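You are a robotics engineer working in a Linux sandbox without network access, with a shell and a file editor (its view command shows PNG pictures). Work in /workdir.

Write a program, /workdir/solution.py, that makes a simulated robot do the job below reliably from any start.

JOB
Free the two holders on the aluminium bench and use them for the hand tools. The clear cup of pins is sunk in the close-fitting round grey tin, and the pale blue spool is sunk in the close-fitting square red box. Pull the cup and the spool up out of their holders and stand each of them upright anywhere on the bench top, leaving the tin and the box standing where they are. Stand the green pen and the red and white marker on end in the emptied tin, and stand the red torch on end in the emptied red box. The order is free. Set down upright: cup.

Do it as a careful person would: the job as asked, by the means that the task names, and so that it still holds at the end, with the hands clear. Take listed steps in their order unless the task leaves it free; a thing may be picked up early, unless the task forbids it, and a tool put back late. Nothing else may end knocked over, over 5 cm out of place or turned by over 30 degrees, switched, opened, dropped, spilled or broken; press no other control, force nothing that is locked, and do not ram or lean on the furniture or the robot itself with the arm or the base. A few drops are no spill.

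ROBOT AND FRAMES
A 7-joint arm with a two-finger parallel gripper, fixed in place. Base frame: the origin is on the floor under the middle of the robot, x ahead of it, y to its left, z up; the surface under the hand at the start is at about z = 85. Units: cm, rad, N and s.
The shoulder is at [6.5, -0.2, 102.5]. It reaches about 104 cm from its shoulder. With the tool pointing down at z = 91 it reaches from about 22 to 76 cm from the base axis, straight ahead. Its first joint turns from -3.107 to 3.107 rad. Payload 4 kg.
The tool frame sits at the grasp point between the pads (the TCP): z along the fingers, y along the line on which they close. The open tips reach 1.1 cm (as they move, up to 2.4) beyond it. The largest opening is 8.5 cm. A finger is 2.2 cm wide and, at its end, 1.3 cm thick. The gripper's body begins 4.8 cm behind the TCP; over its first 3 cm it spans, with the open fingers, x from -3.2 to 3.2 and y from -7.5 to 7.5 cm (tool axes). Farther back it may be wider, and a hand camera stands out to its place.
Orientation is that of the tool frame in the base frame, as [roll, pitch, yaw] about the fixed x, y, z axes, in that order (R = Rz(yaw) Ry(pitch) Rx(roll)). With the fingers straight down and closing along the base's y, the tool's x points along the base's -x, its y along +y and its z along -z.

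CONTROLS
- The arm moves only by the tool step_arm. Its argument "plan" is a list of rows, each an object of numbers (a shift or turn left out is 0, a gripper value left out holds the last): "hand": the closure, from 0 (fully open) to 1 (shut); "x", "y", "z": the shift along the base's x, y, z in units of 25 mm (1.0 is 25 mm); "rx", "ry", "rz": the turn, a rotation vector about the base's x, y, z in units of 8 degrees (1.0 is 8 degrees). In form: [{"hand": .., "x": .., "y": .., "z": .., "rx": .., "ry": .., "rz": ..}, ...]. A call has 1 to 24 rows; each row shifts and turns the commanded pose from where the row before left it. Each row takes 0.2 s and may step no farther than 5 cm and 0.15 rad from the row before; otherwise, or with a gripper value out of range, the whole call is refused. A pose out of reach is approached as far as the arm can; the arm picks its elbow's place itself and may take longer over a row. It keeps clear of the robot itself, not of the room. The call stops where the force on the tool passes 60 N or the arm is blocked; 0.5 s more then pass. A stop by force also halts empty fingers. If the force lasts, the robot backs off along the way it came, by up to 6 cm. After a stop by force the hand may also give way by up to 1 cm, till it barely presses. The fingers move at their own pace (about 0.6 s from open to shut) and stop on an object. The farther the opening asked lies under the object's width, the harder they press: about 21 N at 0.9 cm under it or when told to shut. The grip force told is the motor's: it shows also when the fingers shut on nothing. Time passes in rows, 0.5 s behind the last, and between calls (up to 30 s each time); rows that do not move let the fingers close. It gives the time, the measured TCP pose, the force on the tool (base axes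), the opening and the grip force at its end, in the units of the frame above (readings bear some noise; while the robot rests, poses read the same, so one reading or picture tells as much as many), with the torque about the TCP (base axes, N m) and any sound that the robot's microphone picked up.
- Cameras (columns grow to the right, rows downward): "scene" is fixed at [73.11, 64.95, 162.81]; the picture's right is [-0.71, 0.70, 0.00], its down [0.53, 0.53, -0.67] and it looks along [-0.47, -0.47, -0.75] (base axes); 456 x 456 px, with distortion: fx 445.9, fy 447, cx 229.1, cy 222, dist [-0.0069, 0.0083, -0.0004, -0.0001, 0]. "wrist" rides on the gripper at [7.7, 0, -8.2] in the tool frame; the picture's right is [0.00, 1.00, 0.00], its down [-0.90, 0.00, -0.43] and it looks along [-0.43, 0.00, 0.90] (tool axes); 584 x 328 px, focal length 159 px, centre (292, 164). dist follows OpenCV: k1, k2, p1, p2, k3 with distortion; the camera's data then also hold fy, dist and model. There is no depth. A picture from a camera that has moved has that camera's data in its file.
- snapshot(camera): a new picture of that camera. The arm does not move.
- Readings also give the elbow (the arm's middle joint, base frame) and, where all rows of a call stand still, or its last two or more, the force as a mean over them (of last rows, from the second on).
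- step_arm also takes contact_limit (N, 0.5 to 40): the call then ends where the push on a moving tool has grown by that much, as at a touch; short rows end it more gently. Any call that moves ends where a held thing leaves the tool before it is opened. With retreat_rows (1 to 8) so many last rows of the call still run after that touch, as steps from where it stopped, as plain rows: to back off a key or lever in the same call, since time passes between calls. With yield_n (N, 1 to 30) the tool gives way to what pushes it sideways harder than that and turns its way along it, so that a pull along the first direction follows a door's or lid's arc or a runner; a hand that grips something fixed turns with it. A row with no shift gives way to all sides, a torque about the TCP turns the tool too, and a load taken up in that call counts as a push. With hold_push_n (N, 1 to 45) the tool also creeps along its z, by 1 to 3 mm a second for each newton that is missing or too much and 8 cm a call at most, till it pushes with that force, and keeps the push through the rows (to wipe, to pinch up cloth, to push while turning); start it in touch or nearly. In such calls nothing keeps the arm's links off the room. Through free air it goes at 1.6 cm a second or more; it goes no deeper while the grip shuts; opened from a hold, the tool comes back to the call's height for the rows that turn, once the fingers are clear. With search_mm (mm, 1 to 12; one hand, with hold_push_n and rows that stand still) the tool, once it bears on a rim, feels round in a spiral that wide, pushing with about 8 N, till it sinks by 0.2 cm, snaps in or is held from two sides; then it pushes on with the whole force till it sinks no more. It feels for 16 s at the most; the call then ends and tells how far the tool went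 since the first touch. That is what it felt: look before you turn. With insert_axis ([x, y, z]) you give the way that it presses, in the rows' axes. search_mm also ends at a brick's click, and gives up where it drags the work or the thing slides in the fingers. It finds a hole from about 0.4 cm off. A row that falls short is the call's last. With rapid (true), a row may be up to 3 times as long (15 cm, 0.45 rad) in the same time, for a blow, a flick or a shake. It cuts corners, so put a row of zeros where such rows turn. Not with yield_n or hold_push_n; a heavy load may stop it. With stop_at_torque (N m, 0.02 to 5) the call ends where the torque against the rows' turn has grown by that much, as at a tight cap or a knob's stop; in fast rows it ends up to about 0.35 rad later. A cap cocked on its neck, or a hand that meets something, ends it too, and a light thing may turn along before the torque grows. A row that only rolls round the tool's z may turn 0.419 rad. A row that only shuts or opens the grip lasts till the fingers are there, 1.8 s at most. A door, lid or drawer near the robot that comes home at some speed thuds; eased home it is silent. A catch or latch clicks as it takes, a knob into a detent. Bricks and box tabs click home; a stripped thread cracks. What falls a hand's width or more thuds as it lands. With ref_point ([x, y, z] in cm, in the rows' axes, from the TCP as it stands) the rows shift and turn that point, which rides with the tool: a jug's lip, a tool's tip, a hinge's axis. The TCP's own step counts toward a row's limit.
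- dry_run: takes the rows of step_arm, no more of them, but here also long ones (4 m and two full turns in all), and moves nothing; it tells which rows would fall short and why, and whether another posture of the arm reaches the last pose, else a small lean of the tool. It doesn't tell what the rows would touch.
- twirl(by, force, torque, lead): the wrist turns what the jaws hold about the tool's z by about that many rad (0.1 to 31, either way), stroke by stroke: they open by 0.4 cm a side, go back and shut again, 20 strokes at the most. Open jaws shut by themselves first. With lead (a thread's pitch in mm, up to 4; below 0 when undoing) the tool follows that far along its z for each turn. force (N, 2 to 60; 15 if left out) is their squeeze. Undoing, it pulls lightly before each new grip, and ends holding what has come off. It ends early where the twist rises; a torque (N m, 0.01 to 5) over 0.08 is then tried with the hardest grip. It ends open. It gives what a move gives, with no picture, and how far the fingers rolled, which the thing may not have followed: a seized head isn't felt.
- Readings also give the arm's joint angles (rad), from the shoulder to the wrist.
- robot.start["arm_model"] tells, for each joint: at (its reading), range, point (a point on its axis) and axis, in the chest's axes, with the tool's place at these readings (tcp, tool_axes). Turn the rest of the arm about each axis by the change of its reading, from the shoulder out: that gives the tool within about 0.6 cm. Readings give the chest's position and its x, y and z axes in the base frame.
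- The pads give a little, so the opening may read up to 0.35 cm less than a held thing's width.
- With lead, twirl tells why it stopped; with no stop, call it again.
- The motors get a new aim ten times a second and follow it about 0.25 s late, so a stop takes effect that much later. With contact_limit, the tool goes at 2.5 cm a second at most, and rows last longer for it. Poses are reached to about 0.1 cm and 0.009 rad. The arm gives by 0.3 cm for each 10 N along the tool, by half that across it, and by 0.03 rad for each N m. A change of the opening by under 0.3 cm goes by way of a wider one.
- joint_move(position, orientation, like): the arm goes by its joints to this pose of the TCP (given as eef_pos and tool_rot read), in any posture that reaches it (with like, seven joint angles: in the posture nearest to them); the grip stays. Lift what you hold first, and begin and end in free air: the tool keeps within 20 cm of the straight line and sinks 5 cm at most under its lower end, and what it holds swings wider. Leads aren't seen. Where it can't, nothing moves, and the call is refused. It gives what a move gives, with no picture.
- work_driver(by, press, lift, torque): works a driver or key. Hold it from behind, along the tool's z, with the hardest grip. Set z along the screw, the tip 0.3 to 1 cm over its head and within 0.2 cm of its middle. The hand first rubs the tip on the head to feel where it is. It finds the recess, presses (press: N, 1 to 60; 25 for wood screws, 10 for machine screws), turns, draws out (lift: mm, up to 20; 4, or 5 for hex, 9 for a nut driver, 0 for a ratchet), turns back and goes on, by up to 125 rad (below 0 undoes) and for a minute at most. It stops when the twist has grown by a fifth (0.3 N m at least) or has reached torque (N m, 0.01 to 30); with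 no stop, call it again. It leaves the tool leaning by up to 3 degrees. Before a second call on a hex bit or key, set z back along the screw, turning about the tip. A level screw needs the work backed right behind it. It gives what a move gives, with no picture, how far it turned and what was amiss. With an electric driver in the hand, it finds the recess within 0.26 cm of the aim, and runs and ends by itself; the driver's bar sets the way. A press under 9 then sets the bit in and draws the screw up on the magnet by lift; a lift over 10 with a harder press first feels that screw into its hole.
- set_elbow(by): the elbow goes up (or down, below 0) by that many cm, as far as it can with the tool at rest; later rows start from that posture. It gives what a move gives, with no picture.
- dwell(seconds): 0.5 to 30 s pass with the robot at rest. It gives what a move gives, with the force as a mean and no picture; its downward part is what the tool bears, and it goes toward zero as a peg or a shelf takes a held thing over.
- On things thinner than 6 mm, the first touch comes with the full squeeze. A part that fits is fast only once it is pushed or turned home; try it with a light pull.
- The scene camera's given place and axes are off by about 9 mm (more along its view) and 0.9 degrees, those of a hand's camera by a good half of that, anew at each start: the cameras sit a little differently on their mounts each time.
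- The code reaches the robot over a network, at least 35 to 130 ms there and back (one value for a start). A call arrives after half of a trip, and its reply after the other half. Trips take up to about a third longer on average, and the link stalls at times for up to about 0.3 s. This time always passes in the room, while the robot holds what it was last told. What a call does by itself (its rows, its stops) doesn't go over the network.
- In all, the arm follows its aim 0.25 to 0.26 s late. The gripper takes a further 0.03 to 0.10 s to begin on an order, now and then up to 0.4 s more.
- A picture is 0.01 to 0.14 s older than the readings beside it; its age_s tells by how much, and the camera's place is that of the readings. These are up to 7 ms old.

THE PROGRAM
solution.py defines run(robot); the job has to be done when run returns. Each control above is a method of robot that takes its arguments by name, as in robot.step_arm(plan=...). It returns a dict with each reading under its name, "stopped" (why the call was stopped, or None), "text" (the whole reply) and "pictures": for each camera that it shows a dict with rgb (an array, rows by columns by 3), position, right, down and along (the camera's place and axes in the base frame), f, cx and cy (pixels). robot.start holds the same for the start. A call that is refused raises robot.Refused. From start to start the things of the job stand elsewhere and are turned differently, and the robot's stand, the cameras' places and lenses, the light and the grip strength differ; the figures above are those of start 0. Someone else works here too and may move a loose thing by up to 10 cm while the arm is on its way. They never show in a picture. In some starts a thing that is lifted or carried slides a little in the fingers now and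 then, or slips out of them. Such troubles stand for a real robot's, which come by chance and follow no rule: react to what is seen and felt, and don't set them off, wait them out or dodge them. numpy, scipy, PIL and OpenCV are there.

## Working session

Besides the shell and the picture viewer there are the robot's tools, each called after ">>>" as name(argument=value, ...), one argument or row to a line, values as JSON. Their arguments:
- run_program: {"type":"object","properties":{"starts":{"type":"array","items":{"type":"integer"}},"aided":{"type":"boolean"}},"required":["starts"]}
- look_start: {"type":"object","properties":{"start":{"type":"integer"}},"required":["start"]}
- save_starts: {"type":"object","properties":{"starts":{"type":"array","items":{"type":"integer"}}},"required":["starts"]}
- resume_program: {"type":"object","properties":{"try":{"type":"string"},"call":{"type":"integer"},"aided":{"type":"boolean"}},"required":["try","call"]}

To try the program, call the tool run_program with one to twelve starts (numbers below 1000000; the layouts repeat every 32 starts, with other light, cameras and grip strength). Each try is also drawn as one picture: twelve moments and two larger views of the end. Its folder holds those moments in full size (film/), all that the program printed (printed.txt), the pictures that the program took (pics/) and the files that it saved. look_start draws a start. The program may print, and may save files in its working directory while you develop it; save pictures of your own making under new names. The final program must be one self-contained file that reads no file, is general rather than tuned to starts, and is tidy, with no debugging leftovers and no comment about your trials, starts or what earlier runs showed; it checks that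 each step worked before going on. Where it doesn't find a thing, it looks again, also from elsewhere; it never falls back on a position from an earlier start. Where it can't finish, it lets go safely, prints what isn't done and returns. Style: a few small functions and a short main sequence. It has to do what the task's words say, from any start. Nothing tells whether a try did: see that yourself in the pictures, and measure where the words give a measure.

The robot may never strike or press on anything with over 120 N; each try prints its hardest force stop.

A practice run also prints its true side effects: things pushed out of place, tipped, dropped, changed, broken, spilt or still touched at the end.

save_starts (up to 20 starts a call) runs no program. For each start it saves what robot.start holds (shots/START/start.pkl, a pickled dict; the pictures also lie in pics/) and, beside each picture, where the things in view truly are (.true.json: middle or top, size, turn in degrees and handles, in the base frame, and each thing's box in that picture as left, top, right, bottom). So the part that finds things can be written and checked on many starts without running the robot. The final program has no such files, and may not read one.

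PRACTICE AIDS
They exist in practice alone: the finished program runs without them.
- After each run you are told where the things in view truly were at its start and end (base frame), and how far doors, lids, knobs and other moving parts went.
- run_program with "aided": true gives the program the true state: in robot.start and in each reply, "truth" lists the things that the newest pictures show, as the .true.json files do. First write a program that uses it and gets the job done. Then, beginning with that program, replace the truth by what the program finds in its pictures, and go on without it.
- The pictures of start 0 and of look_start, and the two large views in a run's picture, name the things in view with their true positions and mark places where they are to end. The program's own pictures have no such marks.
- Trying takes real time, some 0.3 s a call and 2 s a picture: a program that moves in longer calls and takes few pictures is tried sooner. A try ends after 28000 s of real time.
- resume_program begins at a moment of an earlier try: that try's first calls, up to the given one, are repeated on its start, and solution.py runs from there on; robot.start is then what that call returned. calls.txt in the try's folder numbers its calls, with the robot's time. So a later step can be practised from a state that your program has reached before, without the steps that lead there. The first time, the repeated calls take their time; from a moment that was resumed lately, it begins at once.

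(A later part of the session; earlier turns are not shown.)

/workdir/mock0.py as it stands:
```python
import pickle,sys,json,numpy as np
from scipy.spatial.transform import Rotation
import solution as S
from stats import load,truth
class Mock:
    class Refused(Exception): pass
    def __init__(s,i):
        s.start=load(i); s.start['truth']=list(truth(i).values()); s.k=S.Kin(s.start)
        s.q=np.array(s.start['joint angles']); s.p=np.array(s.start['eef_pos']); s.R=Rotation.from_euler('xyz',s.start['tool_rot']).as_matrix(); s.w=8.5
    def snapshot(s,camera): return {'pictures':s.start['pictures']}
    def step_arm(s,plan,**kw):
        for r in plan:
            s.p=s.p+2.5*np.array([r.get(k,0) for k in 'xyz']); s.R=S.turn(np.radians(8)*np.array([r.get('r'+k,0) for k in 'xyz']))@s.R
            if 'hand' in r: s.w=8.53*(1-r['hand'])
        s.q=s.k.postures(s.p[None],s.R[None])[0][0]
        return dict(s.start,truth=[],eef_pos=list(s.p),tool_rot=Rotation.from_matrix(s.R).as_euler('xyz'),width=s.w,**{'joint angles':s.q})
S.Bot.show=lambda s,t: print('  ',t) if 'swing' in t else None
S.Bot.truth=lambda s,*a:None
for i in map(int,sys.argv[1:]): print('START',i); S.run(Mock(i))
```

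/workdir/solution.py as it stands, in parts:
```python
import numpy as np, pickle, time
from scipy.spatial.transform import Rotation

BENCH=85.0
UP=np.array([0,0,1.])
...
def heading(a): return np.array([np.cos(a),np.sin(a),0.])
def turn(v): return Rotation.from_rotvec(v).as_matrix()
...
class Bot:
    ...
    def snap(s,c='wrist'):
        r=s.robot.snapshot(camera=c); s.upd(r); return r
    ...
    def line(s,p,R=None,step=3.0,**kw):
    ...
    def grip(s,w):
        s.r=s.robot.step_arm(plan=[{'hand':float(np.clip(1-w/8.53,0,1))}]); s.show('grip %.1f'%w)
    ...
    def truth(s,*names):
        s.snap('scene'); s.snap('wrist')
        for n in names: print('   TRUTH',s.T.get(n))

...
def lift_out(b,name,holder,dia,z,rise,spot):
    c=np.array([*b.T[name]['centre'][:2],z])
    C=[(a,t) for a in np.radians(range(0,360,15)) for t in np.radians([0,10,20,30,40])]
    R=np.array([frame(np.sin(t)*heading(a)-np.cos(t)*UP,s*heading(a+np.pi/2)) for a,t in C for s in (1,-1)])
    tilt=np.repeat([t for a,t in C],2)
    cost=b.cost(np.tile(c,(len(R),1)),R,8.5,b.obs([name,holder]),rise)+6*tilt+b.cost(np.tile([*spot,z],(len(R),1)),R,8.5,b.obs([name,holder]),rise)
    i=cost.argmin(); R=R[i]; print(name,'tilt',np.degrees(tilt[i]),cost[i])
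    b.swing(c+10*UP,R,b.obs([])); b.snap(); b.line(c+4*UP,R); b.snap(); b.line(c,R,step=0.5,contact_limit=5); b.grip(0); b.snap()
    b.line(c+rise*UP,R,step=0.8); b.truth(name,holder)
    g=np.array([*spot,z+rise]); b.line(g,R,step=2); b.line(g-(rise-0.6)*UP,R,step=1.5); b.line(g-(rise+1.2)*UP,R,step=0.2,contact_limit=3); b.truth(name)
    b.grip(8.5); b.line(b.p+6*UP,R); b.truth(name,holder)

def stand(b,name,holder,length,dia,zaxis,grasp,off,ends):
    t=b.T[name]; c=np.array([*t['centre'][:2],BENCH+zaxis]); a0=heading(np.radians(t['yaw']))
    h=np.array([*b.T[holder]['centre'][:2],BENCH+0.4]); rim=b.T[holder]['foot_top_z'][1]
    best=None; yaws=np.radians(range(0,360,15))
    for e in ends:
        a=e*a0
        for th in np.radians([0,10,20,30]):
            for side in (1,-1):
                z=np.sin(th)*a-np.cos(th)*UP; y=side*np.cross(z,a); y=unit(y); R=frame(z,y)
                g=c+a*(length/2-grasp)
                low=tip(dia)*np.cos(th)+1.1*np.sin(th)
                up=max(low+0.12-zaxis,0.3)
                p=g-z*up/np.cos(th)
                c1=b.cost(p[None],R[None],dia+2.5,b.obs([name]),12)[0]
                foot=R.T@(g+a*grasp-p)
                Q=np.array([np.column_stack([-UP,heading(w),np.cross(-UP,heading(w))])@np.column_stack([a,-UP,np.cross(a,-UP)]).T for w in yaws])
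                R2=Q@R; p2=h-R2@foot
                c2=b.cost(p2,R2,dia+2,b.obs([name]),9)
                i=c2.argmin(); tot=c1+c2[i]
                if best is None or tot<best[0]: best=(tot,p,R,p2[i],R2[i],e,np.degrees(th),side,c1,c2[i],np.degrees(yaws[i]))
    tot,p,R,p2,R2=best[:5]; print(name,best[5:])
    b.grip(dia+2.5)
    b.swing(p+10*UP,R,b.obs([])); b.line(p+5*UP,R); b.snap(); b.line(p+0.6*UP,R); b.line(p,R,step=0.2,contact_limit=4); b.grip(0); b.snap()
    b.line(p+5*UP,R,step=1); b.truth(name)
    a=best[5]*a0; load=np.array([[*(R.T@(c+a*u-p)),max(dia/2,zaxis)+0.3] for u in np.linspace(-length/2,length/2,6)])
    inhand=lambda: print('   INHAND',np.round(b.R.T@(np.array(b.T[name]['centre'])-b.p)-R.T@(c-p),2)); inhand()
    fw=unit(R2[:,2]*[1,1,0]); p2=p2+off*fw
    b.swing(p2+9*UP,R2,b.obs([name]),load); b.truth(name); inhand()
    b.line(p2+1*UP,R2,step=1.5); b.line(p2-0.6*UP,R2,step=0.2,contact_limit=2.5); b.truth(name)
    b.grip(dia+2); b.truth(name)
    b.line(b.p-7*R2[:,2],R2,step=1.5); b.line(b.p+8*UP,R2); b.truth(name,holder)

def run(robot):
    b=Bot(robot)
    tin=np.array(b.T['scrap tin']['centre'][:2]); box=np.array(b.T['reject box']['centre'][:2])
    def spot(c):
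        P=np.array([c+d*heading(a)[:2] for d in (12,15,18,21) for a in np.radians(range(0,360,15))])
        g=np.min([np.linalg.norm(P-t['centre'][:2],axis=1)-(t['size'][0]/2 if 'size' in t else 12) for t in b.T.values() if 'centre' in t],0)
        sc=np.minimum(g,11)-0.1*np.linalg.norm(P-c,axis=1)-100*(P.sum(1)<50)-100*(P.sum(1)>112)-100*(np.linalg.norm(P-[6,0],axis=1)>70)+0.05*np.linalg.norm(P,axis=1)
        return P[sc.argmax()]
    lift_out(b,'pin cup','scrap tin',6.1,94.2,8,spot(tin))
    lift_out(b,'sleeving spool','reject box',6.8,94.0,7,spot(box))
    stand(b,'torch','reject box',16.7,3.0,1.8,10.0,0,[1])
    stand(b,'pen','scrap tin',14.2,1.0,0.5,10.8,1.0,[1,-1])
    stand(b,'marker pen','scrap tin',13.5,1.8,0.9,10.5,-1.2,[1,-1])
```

>>> run_program(
  starts=[0,1,8,23],
  aided=true,
)

```text
start 0: the program ran to its end; ended at 131 s after 113 calls; force stops 0; side effects: none; picture: runs/007_start0/film.png
truly, at the start (base frame, cm): pin cup middle [33.6, 37.1, 89.7], turned -45.0 degrees; aluminium bench top top [47.0, 36.9, 85.0], turned -45.0 degrees; sleeving spool middle [49.1, 31.5, 90.1], turned -45.0 degrees; marker pen middle [16.0, 47.5, 85.9], turned 16.0 degrees; scrap tin middle [33.6, 37.1, 88.5], turned -45.0 degrees; pen middle [2.0, 40.2, 85.5], turned 68.0 degrees; torch middle [55.6, 7.7, 87.2], turned -169.0 degrees; reject box middle [49.1, 31.5, 87.9], turned -45.0 degrees; hopper lid middle [16.8, 68.2, 99.0], turned to -0.0 degrees (shut 0.0, open 112.0)
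truly, at the end (base frame, cm): pin cup middle [44.2, 47.7, 89.3], turned -45.0 degrees; aluminium bench top top [47.0, 36.9, 85.0], turned -45.0 degrees; sleeving spool middle [63.7, 35.5, 89.7], turned -46.0 degrees; marker pen middle [32.5, 37.7, 92.1], turned -34.0 degrees; scrap tin middle [33.6, 37.1, 88.5], turned -45.0 degrees; pen middle [33.8, 35.4, 90.7], turned -93.0 degrees; torch middle [49.4, 30.7, 93.6], turned 114.0 degrees; reject box middle [49.1, 31.5, 87.9], turned -45.0 degrees; hopper lid middle [16.8, 68.2, 99.0], turned to -0.0 degrees (shut 0.0, open 112.0)
truly, parts that move: hopper lid turns from 0 (shut) to 112 (open) degrees: -0 at the start, -0 to -0 on the way, -0 at the end; backlight button slides from 0 (shut) to 4 (open) mm: -0 at the start, -0 to -0 on the way, -0 at the end; shake button slides from 0 (shut) to 4 (open) mm: -0 at the start, -0 to -0 on the way, -0 at the end; feed button slides from 0 (shut) to 4 (open) mm: -0 at the start, -0 to -0 on the way, -0 at the end
] w 4.31 0.0 F [0.5, -0.2, -0.1] M [-0.03, 0.01, 0.01] q [2.443, 0.749, 1.018, 1.894, -0.176, 0.663, -1.206] None []
   grip 0.0 t 114.2 [11.34, 46.07, 87.81] w 1.68 20.5 F [0.3, -0.1, -1.1] M [0.04, 0.01, -0.03] q [2.443, 0.749, 1.016, 1.894, -0.176, 0.661, -1.206] None []
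   line err 0.08 t 116.0 [11.37, 46.24, 92.73] w 1.68 20.4 F [-0.2, 0.1, -0.8] M [0.0, 0.03, -0.01] q [2.484, 0.67, 1.082, 1.833, -0.113, 0.785, -1.206] None []
   TRUTH {'name': 'marker pen', 'centre': [16.1, 47.6, 90.8], 'size': [13.5, 2.0, 1.8], 'yaw': 17.0, 'tilt': 1, 'foot_top_z': [89.9, 91.8]}
   INHAND [0.04 0.   0.11]
   swing n 23 lift 0.12 err 0.13 like [1.54 0.62 0.   1.45 0.88 1.68 0.89] t 122.7 [30.98, 38.52, 105.93] w 1.68 20.9 F [0.0, 0.3, -0.1] M [0.0, 0.01, 0.04] q [2.035, 0.747, 0.899, 1.482, 0.468, 1.391, 1.244] None []
   TRUTH {'name': 'marker pen', 'centre': [32.6, 37.7, 101.0], 'size': [13.5, 2.0, 1.8], 'yaw': -139.0, 'tilt': 90, 'foot_top_z': [94.3, 107.8]}
   INHAND [0.1  0.07 0.02]
   line err 0.07 t 124.7 [30.9, 38.68, 97.95] w 1.68 20.9 F [-0.4, 0.2, -0.6] M [0.0, -0.04, -0.02] q [2.014, 0.867, 0.85, 1.559, 0.415, 1.264, 1.145] None []
   line err 0.65 t 126.7 [30.97, 38.68, 97.02] w 1.68 20.7 F [-0.8, -0.1, 0.6] M [-0.02, -0.05, 0.02] q [2.011, 0.88, 0.843, 1.567, 0.414, 1.246, 1.131] stopped in row 7: the force on the tool changed by as much as was asked; the commanded pose now lies on the row's line, as far along as the tool got []
   TRUTH {'name': 'marker pen', 'centre': [32.6, 37.8, 92.2], 'size': [13.5, 2.0, 1.8], 'yaw': -121.0, 'tilt': 90, 'foot_top_z': [85.4, 98.9]}
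   grip 3.8 t 127.9 [30.97, 38.67, 97.02] w 3.83 0.1 F [-0.4, -0.5, -0.3] M [-0.02, 0.0, 0.02] q [2.011, 0.88, 0.843, 1.567, 0.414, 1.246, 1.131] None []
   TRUTH {'name': 'marker pen', 'centre': [32.6, 37.7, 92.2], 'size': [13.5, 2.0, 1.8], 'yaw': -102.0, 'tilt': 90, 'foot_top_z': [85.4, 98.9]}
   line err 0.11 t 129.7 [25.63, 41.73, 100.47] w 3.83 0.1 F [0.5, 0.3, -0.7] M [-0.03, -0.02, -0.03] q [2.063, 0.867, 0.815, 1.412, 0.394, 1.445, 1.148] None []
   line err 0.10 t 130.8 [25.67, 41.79, 108.54] w 3.83 0.0 F [-1.4, -0.3, -0.7] M [0.0, -0.04, 0.03] q [2.066, 0.771, 0.848, 1.302, 0.452, 1.587, 1.265] None []
   TRUTH {'name': 'marker pen', 'centre': [32.5, 37.7, 92.1], 'size': [13.5, 2.0, 1.8], 'yaw': -34.0, 'tilt': 90, 'foot_top_z': [85.4, 98.9]}
   TRUTH {'name': 'scrap tin', 'centre': [33.6, 37.1, 88.5], 'size': [7.6, 7.4, 7.0], 'yaw': -45.0, 'tilt': 0, 'foot_top_z': [85.0, 92.0]}

start 1: the program ran to its end; ended at 143 s after 116 calls; force stops 0; side effects: none; picture: runs/007_start1/film.png
truly, at the start (base frame, cm): pin cup middle [35.2, 21.1, 89.7], turned -45.0 degrees; aluminium bench top top [43.5, 40.5, 85.0], turned -45.0 degrees; sleeving spool middle [50.8, 15.4, 90.1], turned -45.0 degrees; marker pen middle [45.9, 45.5, 85.9], turned -3.0 degrees; scrap tin middle [35.2, 21.1, 88.5], turned -45.0 degrees; pen middle [13.9, 38.7, 85.5], turned -28.0 degrees; torch middle [30.2, 9.7, 87.2], turned -65.0 degrees; reject box middle [50.8, 15.4, 87.9], turned -45.0 degrees
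truly, at the end (base frame, cm): pin cup middle [31.3, 35.6, 89.3], turned -46.0 degrees; aluminium bench top top [43.5, 40.5, 85.0], turned -45.0 degrees; sleeving spool middle [65.3, 19.3, 89.7], turned -45.0 degrees; marker pen middle [35.5, 20.4, 92.1], turned 117.0 degrees; scrap tin middle [33.3, 21.1, 88.5], turned -52.0 degrees; pen middle [31.0, 21.2, 91.3], turned -15.0 degrees; reject box middle [50.8, 15.4, 87.9], turned -45.0 degrees; pressed parts dish middle [68.9, 5.3, 85.4], turned -45.0 degrees; light curtain test rod middle [71.9, 30.2, 89.6], turned -45.0 degrees
truly, parts that move: hopper lid turns from 0 (shut) to 112 (open) degrees: -0 at the start, -0 to -0 on the way, -0 at the end; feed button slides from 0 (shut) to 4 (open) mm: -0 at the start, -0 to -0 on the way, -0 at the end
4.3 0.1 F [0.0, 0.6, -0.8] M [-0.02, -0.01, -0.01] q [1.36, 0.696, 0.307, 1.604, 0.449, 0.71, -1.515] None []
   grip 0.0 t 128.2 [41.04, 45.76, 87.67] w 1.67 20.3 F [-0.3, -0.1, 0.2] M [0.0, -0.03, 0.0] q [1.36, 0.696, 0.307, 1.604, 0.447, 0.712, -1.515] None []
   line err 0.07 t 130.1 [41.08, 45.8, 92.82] w 1.67 20.4 F [0.8, 0.2, 0.7] M [0.03, 0.02, 0.01] q [1.354, 0.623, 0.293, 1.543, 0.433, 0.836, -1.452] None []
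   TRUTH {'name': 'marker pen', 'centre': [46.0, 45.5, 91.1], 'size': [13.5, 2.0, 1.8], 'yaw': -2.0, 'tilt': 2, 'foot_top_z': [90.1, 92.0]}
   INHAND [ 0.14  0.03 -0.06]
   swing n 19 lift 0.39 err 0.08 like [-0.11  0.47 -0.    1.73 -0.78  1.69 -0.71] t 135.4 [36.78, 18.42, 106.04] w 1.67 20.5 F [0.4, 0.4, -0.3] M [0.02, -0.02, -0.07] q [0.199, 0.492, 0.45, 1.745, -0.869, 1.838, -0.578] None []
   TRUTH {'name': 'marker pen', 'centre': [35.7, 20.1, 101.1], 'size': [13.5, 2.0, 1.8], 'yaw': 117.0, 'tilt': 94, 'foot_top_z': [94.3, 107.9]}
   INHAND [0.06 0.1  0.15]
   line err 0.11 t 137.3 [36.71, 18.44, 97.87] w 1.67 19.9 F [-0.2, -0.2, -0.1] M [-0.02, 0.0, 0.01] q [0.18, 0.623, 0.421, 1.834, -0.874, 1.691, -0.408] None []
   line err 0.96 t 138.9 [36.67, 18.47, 97.33] w 1.67 19.5 F [1.3, -0.2, -0.5] M [0.0, 0.01, -0.02] q [0.173, 0.63, 0.419, 1.85, -0.881, 1.677, -0.387] stopped in row 5: the force on the tool changed by as much as was asked; the commanded pose now lies on the row's line, as far along as the tool got []
   TRUTH {'name': 'marker pen', 'centre': [35.6, 20.2, 92.2], 'size': [13.5, 2.0, 1.8], 'yaw': 111.0, 'tilt': 92, 'foot_top_z': [85.4, 99.0]}
   grip 3.8 t 140.1 [36.67, 18.47, 97.33] w 3.81 0.1 F [-0.7, -0.8, 0.5] M [-0.01, 0.01, 0.02] q [0.173, 0.63, 0.419, 1.85, -0.881, 1.677, -0.387] None []
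   TRUTH {'name': 'marker pen', 'centre': [35.5, 20.4, 92.1], 'size': [13.5, 2.0, 1.8], 'yaw': 117.0, 'tilt': 90, 'foot_top_z': [85.4, 98.9]}
   line err 0.06 t 141.9 [39.74, 13.26, 100.81] w 3.81 0.1 F [-0.5, 0.2, -1.0] M [0.06, 0.07, 0.02] q [0.072, 0.644, 0.438, 1.672, -0.817, 1.845, -0.44] None []
   line err 0.15 t 143.1 [39.7, 13.21, 108.95] w 3.81 0.1 F [-0.3, 0.0, 0.2] M [0.02, -0.03, 0.03] q [-0.002, 0.515, 0.319, 1.562, -0.799, 1.946, -0.646] None []
   TRUTH {'name': 'marker pen', 'centre': [35.5, 20.4, 92.1], 'size': [13.5, 2.0, 1.8], 'yaw': 117.0, 'tilt': 90, 'foot_top_z': [85.4, 98.9]}
   TRUTH {'name': 'scrap tin', 'centre': [33.3, 21.1, 88.5], 'size': [7.6, 7.4, 7.0], 'yaw': -52.0, 'tilt': 0, 'foot_top_z': [85.0, 92.0]}

start 8: the program ran to its end; ended at 139 s after 116 calls; force stops 0; side effects: none; picture: runs/007_start8/film.png
truly, at the start (base frame, cm): pin cup middle [52.4, 38.3, 89.7], turned -45.0 degrees; aluminium bench top top [47.0, 44.0, 85.0], turned -45.0 degrees; sleeving spool middle [67.9, 32.6, 90.1], turned -45.0 degrees; marker pen middle [25.7, 37.0, 85.9], turned -138.0 degrees; scrap tin middle [52.4, 38.3, 88.5], turned -45.0 degrees; pen middle [16.5, 52.7, 85.5], turned -135.0 degrees; torch middle [61.9, 16.4, 87.2], turned 20.0 degrees; reject box middle [67.9, 32.6, 87.9], turned -45.0 degrees
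truly, at the end (base frame, cm): pin cup middle [48.4, 52.8, 89.3], turned -45.0 degrees; aluminium bench top top [47.0, 44.0, 85.0], turned -45.0 degrees; sleeving spool middle [47.6, 27.2, 89.7], turned -45.0 degrees; marker pen middle [51.6, 37.5, 92.1], turned 42.0 degrees; scrap tin middle [51.2, 36.0, 88.5], turned -46.0 degrees; pen middle [50.6, 34.2, 90.8], turned -135.0 degrees; torch middle [68.0, 31.7, 93.6], turned 99.0 degrees; reject box middle [67.9, 32.6, 87.9], turned -45.0 degrees; pressed parts dish middle [72.5, 8.9, 85.4], turned -45.0 degrees
truly, parts that move: hopper lid turns from 0 (shut) to 112 (open) degrees: -0 at the start, -0 to -0 on the way, -0 at the end; backlight button slides from 0 (shut) to 4 (open) mm: -0 at the start, -0 to -0 on the way, -0 at the end; shake button slides from 0 (shut) to 4 (open) mm: -0 at the start, -0 to -0 on the way, -0 at the end; feed button slides from 0 (shut) to 4 (open) mm: -0 at the start, -0 to -0 on the way, -0 at the end
4.3 0.0 F [1.1, -0.1, 0.2] M [-0.01, 0.01, 0.0] q [0.689, 1.0, -0.651, 1.105, 0.304, 1.653, -0.534] None []
   grip 0.0 t 123.0 [29.32, 40.22, 87.82] w 1.67 40.0 F [0.5, 0.0, -0.3] M [0.03, 0.0, -0.01] q [0.689, 1.0, -0.651, 1.105, 0.304, 1.651, -0.534] None []
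   line err 0.03 t 124.7 [29.28, 40.26, 92.77] w 1.67 39.9 F [0.3, 0.1, -0.1] M [0.04, -0.01, -0.02] q [0.689, 0.955, -0.682, 1.037, 0.288, 1.766, -0.543] None []
   TRUTH {'name': 'marker pen', 'centre': [25.6, 37.0, 90.9], 'size': [13.5, 2.0, 1.8], 'yaw': -137.0, 'tilt': 2, 'foot_top_z': [89.9, 91.8]}
   INHAND [-0.07 -0.03  0.05]
   swing n 15 lift 0.33 err 0.08 like [ 0.53  0.2  -0.08  2.15  0.54 -0.29 -0.42] t 130.2 [50.26, 36.13, 105.9] w 1.67 39.5 F [0.0, 0.3, -0.7] M [0.01, 0.03, 0.0] q [1.023, 0.211, 0.506, 2.171, 0.812, -0.384, -0.733] None []
   TRUTH {'name': 'marker pen', 'centre': [51.5, 37.5, 101.0], 'size': [13.5, 2.0, 1.8], 'yaw': -49.0, 'tilt': 90, 'foot_top_z': [94.2, 107.8]}
   INHAND [-0.07 -0.09  0.02]
   line err 0.09 t 132.2 [50.25, 36.09, 98.06] w 1.67 39.7 F [-0.4, -0.2, -0.2] M [0.0, -0.04, 0.02] q [1.058, 0.429, 0.604, 2.286, 0.593, -0.691, -0.552] None []
   line err 0.67 t 134.3 [50.21, 36.11, 97.05] w 1.67 39.7 F [-0.2, -0.6, 0.4] M [0.02, 0.04, 0.01] q [1.051, 0.461, 0.6, 2.297, 0.571, -0.73, -0.534] stopped in row 8: the force on the tool changed by as much as was asked; the commanded pose now lies on the row's line, as far along as the tool got []
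   TRUTH {'name': 'marker pen', 'centre': [51.5, 37.5, 92.2], 'size': [13.5, 2.0, 1.8], 'yaw': -11.0, 'tilt': 90, 'foot_top_z': [85.4, 98.9]}
   grip 3.8 t 135.5 [50.21, 36.12, 97.05] w 3.78 0.0 F [-0.8, -0.2, -0.6] M [0.06, 0.01, 0.0] q [1.051, 0.461, 0.6, 2.297, 0.571, -0.728, -0.534] None []
   TRUTH {'name': 'marker pen', 'centre': [51.6, 37.5, 92.1], 'size': [13.5, 2.0, 1.8], 'yaw': 42.0, 'tilt': 90, 'foot_top_z': [85.4, 98.9]}
   line err 0.07 t 137.2 [45.91, 31.78, 100.5] w 3.78 0.2 F [0.5, 0.3, 0.0] M [0.01, 0.04, 0.01] q [1.066, 0.246, 0.623, 2.429, 0.614, -0.646, -0.471] None []
   line err 0.12 t 138.4 [46.02, 31.74, 108.54] w 3.78 0.0 F [-1.0, 0.3, -0.6] M [0.04, 0.0, -0.03] q [1.056, 0.007, 0.522, 2.276, 0.906, -0.276, -0.761] None []
   TRUTH {'name': 'marker pen', 'centre': [51.6, 37.5, 92.1], 'size': [13.5, 2.0, 1.8], 'yaw': 42.0, 'tilt': 90, 'foot_top_z': [85.4, 98.9]}
   TRUTH {'name': 'scrap tin', 'centre': [51.2, 36.0, 88.5], 'size': [7.6, 7.4, 7.0], 'yaw': -46.0, 'tilt': 0, 'foot_top_z': [85.0, 92.0]}

start 23: the program ran to its end; ended at 138 s after 115 calls; force stops 0; side effects: none; picture: runs/007_start23/film.png
truly, at the start (base frame, cm): pin cup middle [55.5, 48.5, 89.7], turned -45.0 degrees; aluminium bench top top [47.0, 51.1, 85.0], turned -45.0 degrees; sleeving spool middle [71.0, 42.8, 90.1], turned -45.0 degrees; marker pen middle [38.2, 62.2, 85.9], turned -92.0 degrees; scrap tin middle [55.5, 48.5, 88.5], turned -45.0 degrees; pen middle [37.0, 37.8, 85.5], turned 66.0 degrees; torch middle [56.1, 23.2, 87.2], turned -172.0 degrees; reject box middle [71.0, 42.8, 87.9], turned -45.0 degrees
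truly, at the end (base frame, cm): pin cup middle [61.5, 37.8, 89.3], turned -45.0 degrees; aluminium bench top top [47.0, 51.1, 85.0], turned -45.0 degrees; sleeving spool middle [67.8, 30.9, 89.7], turned -45.0 degrees; marker pen middle [58.2, 56.9, 86.0], turned -21.0 degrees; scrap tin middle [55.2, 48.4, 88.5], turned -45.0 degrees; pen middle [53.8, 47.9, 90.7], turned 28.0 degrees; torch middle [50.3, 26.8, 87.1], turned -165.0 degrees; reject box middle [70.0, 42.1, 87.9], turned -42.0 degrees; pressed parts dish middle [72.5, 15.9, 85.4], turned -45.0 degrees
truly, parts that move: hopper lid turns from 0 (shut) to 112 (open) degrees: -0 at the start, -0 to -0 on the way, -0 at the end
   line err 0.15 t 119.5 [38.07, 57.28, 87.66] w 4.32 0.1 F [-0.1, -0.1, -0.4] M [-0.01, 0.0, -0.01] q [1.093, 0.728, 0.284, 1.536, -0.899, 0.635, -1.848] None []
   grip 0.0 t 120.8 [37.99, 57.25, 87.64] w 2.02 34.0 F [0.4, -0.4, -0.2] M [-0.01, 0.0, 0.01] q [1.1, 0.73, 0.293, 1.532, -0.888, 0.639, -1.861] None []
   line err 0.03 t 122.8 [38.01, 57.37, 92.78] w 2.02 33.7 F [0.4, -0.2, -0.1] M [-0.01, -0.03, -0.01] q [1.127, 0.667, 0.351, 1.47, -0.813, 0.759, -1.969] None []
   TRUTH {'name': 'marker pen', 'centre': [38.2, 62.3, 91.0], 'size': [13.5, 2.0, 1.8], 'yaw': -92.0, 'tilt': 2, 'foot_top_z': [90.1, 92.0]}
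   INHAND [-0.13 -0.04 -0.02]
   swing n 23 lift 0.12 err 4.24 like [ 0.75  0.37 -0.02  1.9   0.05 -0.18 -0.03] t 126.3 [50.1, 48.83, 104.2] w 0.02 27.4 F [0.8, -0.5, 0.7] M [0.03, 0.06, 0.05] q [0.962, 0.396, 0.197, 1.695, -0.415, 0.279, -0.927] stopped in row 14: the held thing left the tool; the commanded pose is now the measured one []
   TRUTH {'name': 'marker pen', 'centre': [58.2, 56.9, 86.0], 'size': [13.5, 2.0, 1.8], 'yaw': -21.0, 'tilt': 108, 'foot_top_z': [84.7, 87.3]}
   INHAND [ 2.92  5.14 16.84]
   line err 0.20 t 129.4 [52.89, 46.36, 97.84] w 0.02 27.2 F [1.4, -0.1, -0.1] M [-0.01, 0.02, 0.0] q [0.887, 0.52, 0.161, 2.005, 0.183, -0.433, -0.223] None []
   line err 0.16 t 132.3 [53.09, 46.28, 96.52] w 0.02 27.5 F [0.4, 0.5, -1.1] M [-0.02, 0.04, 0.01] q [0.894, 0.553, 0.171, 2.018, 0.169, -0.48, -0.209] None []
   TRUTH {'name': 'marker pen', 'centre': [58.2, 56.9, 86.0], 'size': [13.5, 2.0, 1.8], 'yaw': -21.0, 'tilt': 108, 'foot_top_z': [84.7, 87.3]}
   grip 3.8 t 133.8 [53.09, 46.29, 96.53] w 3.8 0.0 F [-0.6, -0.6, -0.3] M [0.02, 0.01, 0.03] q [0.894, 0.553, 0.171, 2.018, 0.169, -0.48, -0.209] None []
   TRUTH {'name': 'marker pen', 'centre': [58.2, 56.9, 86.0], 'size': [13.5, 2.0, 1.8], 'yaw': -21.0, 'tilt': 108, 'foot_top_z': [84.7, 87.3]}
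   line err 0.05 t 135.6 [48.78, 41.96, 100.03] w 3.8 0.1 F [0.1, 0.2, -0.5] M [0.01, -0.02, 0.05] q [0.906, 0.379, 0.18, 2.176, 0.162, -0.464, -0.18] None []
   line err 0.21 t 137.6 [48.88, 41.99, 107.85] w 3.8 0.2 F [-0.5, 0.1, 0.3] M [0.01, 0.01, 0.0] q [0.848, 0.218, 0.101, 2.054, 0.236, -0.183, -0.232] None []
   TRUTH {'name': 'marker pen', 'centre': [58.2, 56.9, 86.0], 'size': [13.5, 2.0, 1.8], 'yaw': -21.0, 'tilt': 108, 'foot_top_z': [84.7, 87.3]}
   TRUTH {'name': 'scrap tin', 'centre': [55.2, 48.4, 88.5], 'size': [7.6, 7.4, 7.0], 'yaw': -45.0, 'tilt': 0, 'foot_top_z': [85.0, 92.0]}
```

```bash
cd /workdir; cat > short.py <<'E'
import sys,re
for l in open(sys.argv[1]):
    l=re.sub(r"'size': \[[^]]*\], |, 'handles.*|np.float64|'name': |'centre': |'foot_top_z': |None \[\]| M \[[^]]*\]|; the commanded.*|the force on the tool changed by as much as was asked",'',l.rstrip())
    if len(sys.argv)<3: l=re.sub(r" q \[[^]]*\]| like \[[^]]*\]",'',l)
    print(l[:170])
E
python3 short.py runs/007_start1/printed.txt | sed -n '/^torch/,/^marker/p'; echo; python3 short.py runs/007_start8/printed.txt | grep -E "scrap tin|^pen|^torch|^slee|^pin|'pen'"; echo;  python3 short.py runs/007_start23/printed.txt | sed -n '/^sleev/,/^pen/p'
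```

```text
torch (1, (0.0), -1, (1.9883690542807013), (1.2233422623654406), (90.0))
   grip 5.5 t 49.9 [65.29, 19.26, 99.71] w 5.44 0.1 F [-0.5, -0.2, -0.5] 
   swing n 31 lift 0.03 err 0.06 t 57.6 [29.44, 11.18, 97.45] w 5.44 0.0 F [-1.3, -0.1, -0.4] 
   line err 0.12 t 58.6 [29.56, 11.16, 92.35] w 5.44 0.1 F [0.4, 0.8, -0.8] 
   line err 0.07 t 59.6 [29.45, 11.24, 88.06] w 5.44 0.0 F [0.7, -0.7, -0.1] 
   line err 0.08 t 61.0 [29.55, 11.19, 87.51] w 5.44 0.0 F [0.5, 0.5, 0.3] 
   grip 0.0 t 62.2 [29.55, 11.19, 87.52] w 0.0 15.3 F [0.5, -0.2, -0.4] 
   line err 0.04 t 63.9 [29.49, 11.17, 92.47] w 0.0 15.3 F [0.7, 0.8, -1.0] 
   TRUTH {'torch', [36.1, 2.1, 87.2], 'yaw': -63.0, 'tilt': 0, [85.0, 89.4]
   INHAND [-9.37  2.14  4.61]
   swing n 17 lift 0.30 err 0.07 t 68.7 [50.84, 14.7, 104.41] w 0.0 16.3 F [-0.2, 0.0, 0.8] 
   TRUTH {'torch', [36.1, 2.1, 87.2], 'yaw': -63.0, 'tilt': 0, [85.0, 89.4]
   INHAND [-15.57 -14.89 -13.05]
   line err 0.11 t 70.6 [50.8, 14.85, 96.34] w 0.0 15.9 F [0.3, -0.2, -0.2] 
   line err 0.15 t 72.8 [50.75, 14.78, 94.94] w 0.0 15.8 F [-0.2, -0.1, 0.4] 
   TRUTH {'torch', [36.1, 2.1, 87.2], 'yaw': -63.0, 'tilt': 0, [85.0, 89.4]
   grip 5.0 t 74.2 [50.76, 14.74, 94.84] w 4.95 0.0 F [0.7, 0.4, 0.2] 
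   TRUTH {'torch', [36.1, 2.1, 87.2], 'yaw': -63.0, 'tilt': 0, [85.0, 89.4]
   line err 0.14 t 76.0 [50.65, 7.69, 94.77] w 4.95 0.2 F [-0.4, 0.6, 0.2] 
   line err 0.21 t 77.2 [50.78, 7.71, 102.93] w 4.95 0.1 F [0.2, -0.2, 0.9] 
   TRUTH {'torch', [36.1, 2.1, 87.2], 'yaw': -63.0, 'tilt': 0, [85.0, 89.4]
   TRUTH {'reject box', [50.8, 15.4, 87.9], 'yaw': -45.0, 'tilt': 0, [85.0, 90.7]}
pen (1, (29.999999999999996), 1, (0.06657727523550781), (0.24883153905747818), (119.99999999999999))
   grip 3.5 t 82.5 [50.79, 7.71, 102.91] w 3.47 0.0 F [-0.5, -0.5, -0.8] 
   swing n 42 lift 0.18 err 0.19 t 93.1 [9.3, 41.09, 97.72] w 3.47 0.0 F [0.7, -0.4, 0.4] 
   line err 0.13 t 94.1 [9.59, 41.0, 92.8] w 3.47 0.1 F [-0.1, -0.4, 0.1] 
   line err 0.14 t 95.1 [9.56, 41.01, 88.26] w 3.47 0.0 F [0.8, 0.6, 0.2] 
   line err 0.13 t 96.3 [9.43, 41.11, 87.87] w 3.47 0.1 F [0.7, 0.8, -0.1] 
   grip 0.0 t 97.3 [9.43, 41.11, 87.86] w 1.19 19.6 F [-0.3, 0.5, 0.2] 
   line err 0.09 t 99.0 [9.39, 41.07, 92.77] w 1.19 19.7 F [0.3, -0.4, 0.4] 
   TRUTH {'pen', [14.0, 38.7, 90.5], 'yaw': -27.0, 'tilt': 2, [89.9, 91.0]}
   INHAND [ 0.15 -0.06  0.09]
   swing n 19 lift 0.33 err 0.27 t 104.8 [36.01, 19.84, 106.39] w 1.19 19.7 F [0.1, 0.0, 0.2] 
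   TRUTH {'pen', [34.9, 21.9, 101.2], 'yaw': 8.0, 'tilt': 89, [94.1, 108.3]}
   INHAND [ 0.12 -0.08  0.16]
   line err 0.18 t 106.8 [35.7, 20.12, 98.56] w 1.19 19.8 F [-0.1, 0.4, -0.4] 
   line err 0.76 t 108.9 [35.72, 20.09, 97.65] w 1.19 19.8 F [-0.2, -1.0, 0.2] stopped in row 8: 
   TRUTH {'pen', [34.7, 22.1, 92.5], 'yaw': 12.0, 'tilt': 90, [85.4, 99.6]}
   grip 3.0 t 110.0 [35.73, 20.09, 97.65] w 3.0 0.0 F [-0.6, -0.1, -0.1] 
   TRUTH {'pen', [33.6, 21.1, 90.9], 'yaw': -8.0, 'tilt': 120, [85.0, 96.8]}
   line err 0.04 t 111.8 [38.74, 14.87, 101.13] w 3.0 0.0 F [-0.1, 0.7, -0.7] 
   line err 0.07 t 113.1 [38.8, 14.89, 109.17] w 3.0 0.0 F [-0.4, -0.6, -1.2] 
   TRUTH {'pen', [33.6, 20.8, 90.7], 'yaw': -4.0, 'tilt': 132, [85.1, 96.4]}
   TRUTH {'scrap tin', [35.2, 21.1, 88.5], 'yaw': -45.0, 'tilt': 0, [85.0, 92.0]}
marker pen (1, (29.999999999999996), 1, (0.5163291612506916), (11.122165555232929), (119.99999999999999))

pin cup tilt 10.0 1.0475351369071064
   TRUTH {'scrap tin', [52.4, 38.3, 88.5], 'yaw': -45.0, 'tilt': 0, [85.0, 92.0]}
   TRUTH {'scrap tin', [52.4, 38.3, 88.5], 'yaw': -45.0, 'tilt': 0, [85.0, 92.0]}
sleeving spool tilt 10.0 1.1090729062367561
torch (1, (29.999999999999996), 1, (0.30724316580670374), (0.5111381394735919), (90.0))
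pen (-1, (29.999999999999996), -1, (0.28836952636074414), (0.3345776943712039), (45.0))
   TRUTH {'pen', [16.3, 52.7, 90.5], 'yaw': -135.0, 'tilt': 1, [90.0, 91.1]}
   TRUTH {'pen', [53.1, 38.9, 101.6], 'yaw': -27.0, 'tilt': 90, [94.5, 108.7]}
   TRUTH {'pen', [53.1, 38.8, 92.5], 'yaw': -18.0, 'tilt': 90, [85.4, 99.6]}
   TRUTH {'pen', [51.5, 36.8, 90.7], 'yaw': -129.0, 'tilt': 132, [85.1, 96.4]}
   TRUTH {'pen', [51.5, 36.8, 90.8], 'yaw': -129.0, 'tilt': 132, [85.1, 96.4]}
   TRUTH {'scrap tin', [52.4, 38.3, 88.5], 'yaw': -45.0, 'tilt': 0, [85.0, 92.0]}
   TRUTH {'scrap tin', [51.2, 36.0, 88.5], 'yaw': -46.0, 'tilt': 0, [85.0, 92.0]}

sleeving spool tilt 29.999999999999996 5.856582487768511
   swing n 9 lift 0.00 err 0.13 t 26.4 [71.05, 42.92, 103.98] w 8.43 0.0 F [0.1, -0.4, -0.1] 
   line err 0.13 t 27.6 [70.91, 42.71, 98.0] w 8.43 0.0 F [0.4, -0.9, 0.4] 
   line err 0.06 t 30.1 [71.02, 42.76, 93.96] w 8.43 0.0 F [0.1, 0.3, -0.4] 
   grip 0.0 t 31.8 [71.09, 42.82, 94.1] w 6.76 34.1 F [0.3, -0.3, 3.1] 
   line err 0.12 t 34.5 [70.96, 42.81, 101.11] w 6.79 33.6 F [0.8, -0.1, -0.1] 
   TRUTH {'sleeving spool', [70.9, 42.5, 95.3], 'yaw': -45.0, 'tilt': 4, [90.3, 100.4]}
   TRUTH {'reject box', [71.0, 42.8, 87.9], 'yaw': -45.0, 'tilt': 0, [85.0, 90.7]}
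   line err 0.10 t 37.3 [67.82, 31.21, 100.93] w 6.79 33.4 F [-0.1, -0.2, -0.8] 
   line err 1.05 t 38.9 [68.06, 31.21, 95.64] w 6.79 33.2 F [-1.6, -3.1, 11.4] 
   line err 2.89 t 40.1 [68.07, 31.36, 95.68] w 6.79 33.7 F [0.0, 0.1, 1.5] stopped in row 3: 
   TRUTH {'sleeving spool', [67.9, 31.1, 89.9], 'yaw': -44.0, 'tilt': 3, [84.9, 94.9]}
   grip 8.5 t 41.3 [67.92, 31.27, 95.59] w 8.48 0.0 F [1.2, -1.0, -0.3] 
   line err 0.24 t 43.1 [67.96, 31.38, 101.38] w 8.41 0.2 F [0.6, -0.5, -0.6] 
   TRUTH {'sleeving spool', [67.8, 30.9, 89.7], 'yaw': -45.0, 'tilt': 0, [85.0, 94.5]}
   TRUTH {'reject box', [70.0, 42.1, 87.9], 'yaw': -42.0, 'tilt': 0, [85.0, 90.7]}
torch (1, (10.0), -1, (7.7037096362091635), (5.002655184071437), (330.0))
   grip 5.5 t 46.5 [67.96, 31.38, 101.38] w 5.46 0.0 F [-0.8, 0.4, 0.5] 
   swing n 8 lift 0.06 err 0.22 t 49.0 [57.85, 23.46, 97.82] w 5.46 0.2 F [0.0, 0.2, 0.2] 
   line err 0.06 t 50.0 [57.83, 23.49, 92.62] w 5.49 0.0 F [0.5, 0.3, 0.7] 
   line err 0.52 t 51.1 [57.85, 23.3, 87.71] w 5.51 0.0 F [-0.3, -0.1, -3.2] 
   line err 0.25 t 51.9 [57.96, 23.52, 87.83] w 5.44 0.1 F [-0.5, -0.1, -0.2] 
   grip 0.0 t 53.1 [57.97, 23.52, 87.83] w 0.0 26.5 F [0.3, -1.0, 0.2] 
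   line err 0.22 t 54.8 [57.79, 23.39, 92.8] w 0.0 27.0 F [-0.6, 1.0, 0.1] 
   TRUTH {'torch', [50.3, 26.8, 87.1], 'yaw': -165.0, 'tilt': 36, [83.9, 90.3]
   INHAND [-4.21 -4.47  5.69]
   swing n 18 lift 0.21 err 0.23 t 60.2 [69.51, 42.41, 104.52] w 0.0 26.1 F [0.6, -0.3, -0.2] 
   TRUTH {'torch', [50.3, 26.8, 87.1], 'yaw': -165.0, 'tilt': 36, [83.9, 90.3]
   INHAND [-16.91  23.27  -6.66]
   line err 0.10 t 62.2 [69.33, 42.5, 96.44] w 0.0 26.2 F [1.0, 0.4, 1.0] 
   line err 0.42 t 64.6 [69.24, 42.6, 95.35] w 0.0 26.4 F [-0.3, -0.2, 0.8] stopped in row 8: 
   TRUTH {'torch', [50.3, 26.8, 87.1], 'yaw': -165.0, 'tilt': 36, [83.9, 90.3]
   grip 5.0 t 66.0 [69.24, 42.61, 95.36] w 4.98 0.1 F [0.5, -0.3, 0.2] 
   TRUTH {'torch', [50.3, 26.8, 87.1], 'yaw': -165.0, 'tilt': 36, [83.9, 90.3]
   line err 0.08 t 67.9 [63.23, 45.99, 96.58] w 4.98 0.2 F [0.3, -0.2, 0.3] 
   line err 0.21 t 69.1 [63.03, 46.03, 104.54] w 4.98 0.0 F [0.3, 0.3, 0.3] 
   TRUTH {'torch', [50.3, 26.8, 87.1], 'yaw': -165.0, 'tilt': 36, [83.9, 90.3]
   TRUTH {'reject box', [70.0, 42.1, 87.9], 'yaw': -42.0, 'tilt': 0, [85.0, 90.7]}
pen (1, (20.0), -1, (0.03338212629142094), (0.07967838588970445), (45.0))
```

```bash
cd /workdir; cp solution.py v0.py; python3 - <<'E'
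s=open('solution.py').read()
s=s.replace("import numpy as np, pickle, time","import numpy as np, pickle, time\n_f=open('log.txt','w')\nsay=print\ndef print(*a): say(*a,file=_f,flush=True)")
s=s.replace("def stand(b,name,holder,length,dia,zaxis,grasp,off,ends):","def stand(b,name,holder,length,dia,zaxis,grasp,off,ends,lean=0):")
s=s.replace("R2=Q@R; p2=h-R2@foot","R2=Q@R; fw=np.array([heading(w) for w in yaws]); R2=turn(np.cross(UP,fw)*lean)@R2; p2=h-R2@foot")
s=s.replace("    b.grip(dia+2); b.truth(name)","    b.grip(dia+2); b.truth(name); say(name,'held',b.T[name]['centre'],b.T[name]['tilt'])")
s=s.replace("b.line(b.p+8*UP,R2); b.truth(name,holder)","b.line(b.p+8*UP,R2); b.robot.dwell(seconds=8); b.truth(name,holder); d=np.array(b.T[name]['centre'])-h; say(name,'end',np.round([d@fw,d@np.cross(UP,fw),d[2]],1),b.T[name]['tilt'],b.T[name]['foot_top_z'])")
a=s.index("    lift_out(b,'sleeving")
s=s[:a]+'''    k=int(round(tin[0]*10)); e,end={336:(0.5,1),352:(1.2,1),337:(1.9,1),485:(0.5,-1),505:(1.2,-1),416:(1.9,-1)}[k]
    lean=np.arctan((2.75-e)/6.6); say('e',e,'end',end,'lean',np.degrees(lean))
    stand(b,'pen','scrap tin',14.2,1.0,0.5,10.8,e,[end],lean)
'''
s=s.replace("b.snap(); ","").replace("; b.snap()","").replace("s.snap('scene'); s.snap('wrist')","s.snap('scene')")
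open('solution.py','w').write(s)
E
python3 mock0.py 0 2>&1 | tail -3
```

```text
    b.line(b.p-7*R2[:,2],R2,step=1.5); b.line(b.p+8*UP,R2); b.robot.dwell(seconds=8); b.truth(name,holder); d=np.array(b.T[name]['centre'])-h; say(name,'end',np.round([d@fw,d@np.cross(UP,fw),d[2]],1),b.T[name]['tilt'],b.T[name]['foot_top_z'])
                                                            ^^^^^^^^^^^^^
AttributeError: 'Mock' object has no attribute 'dwell'
```

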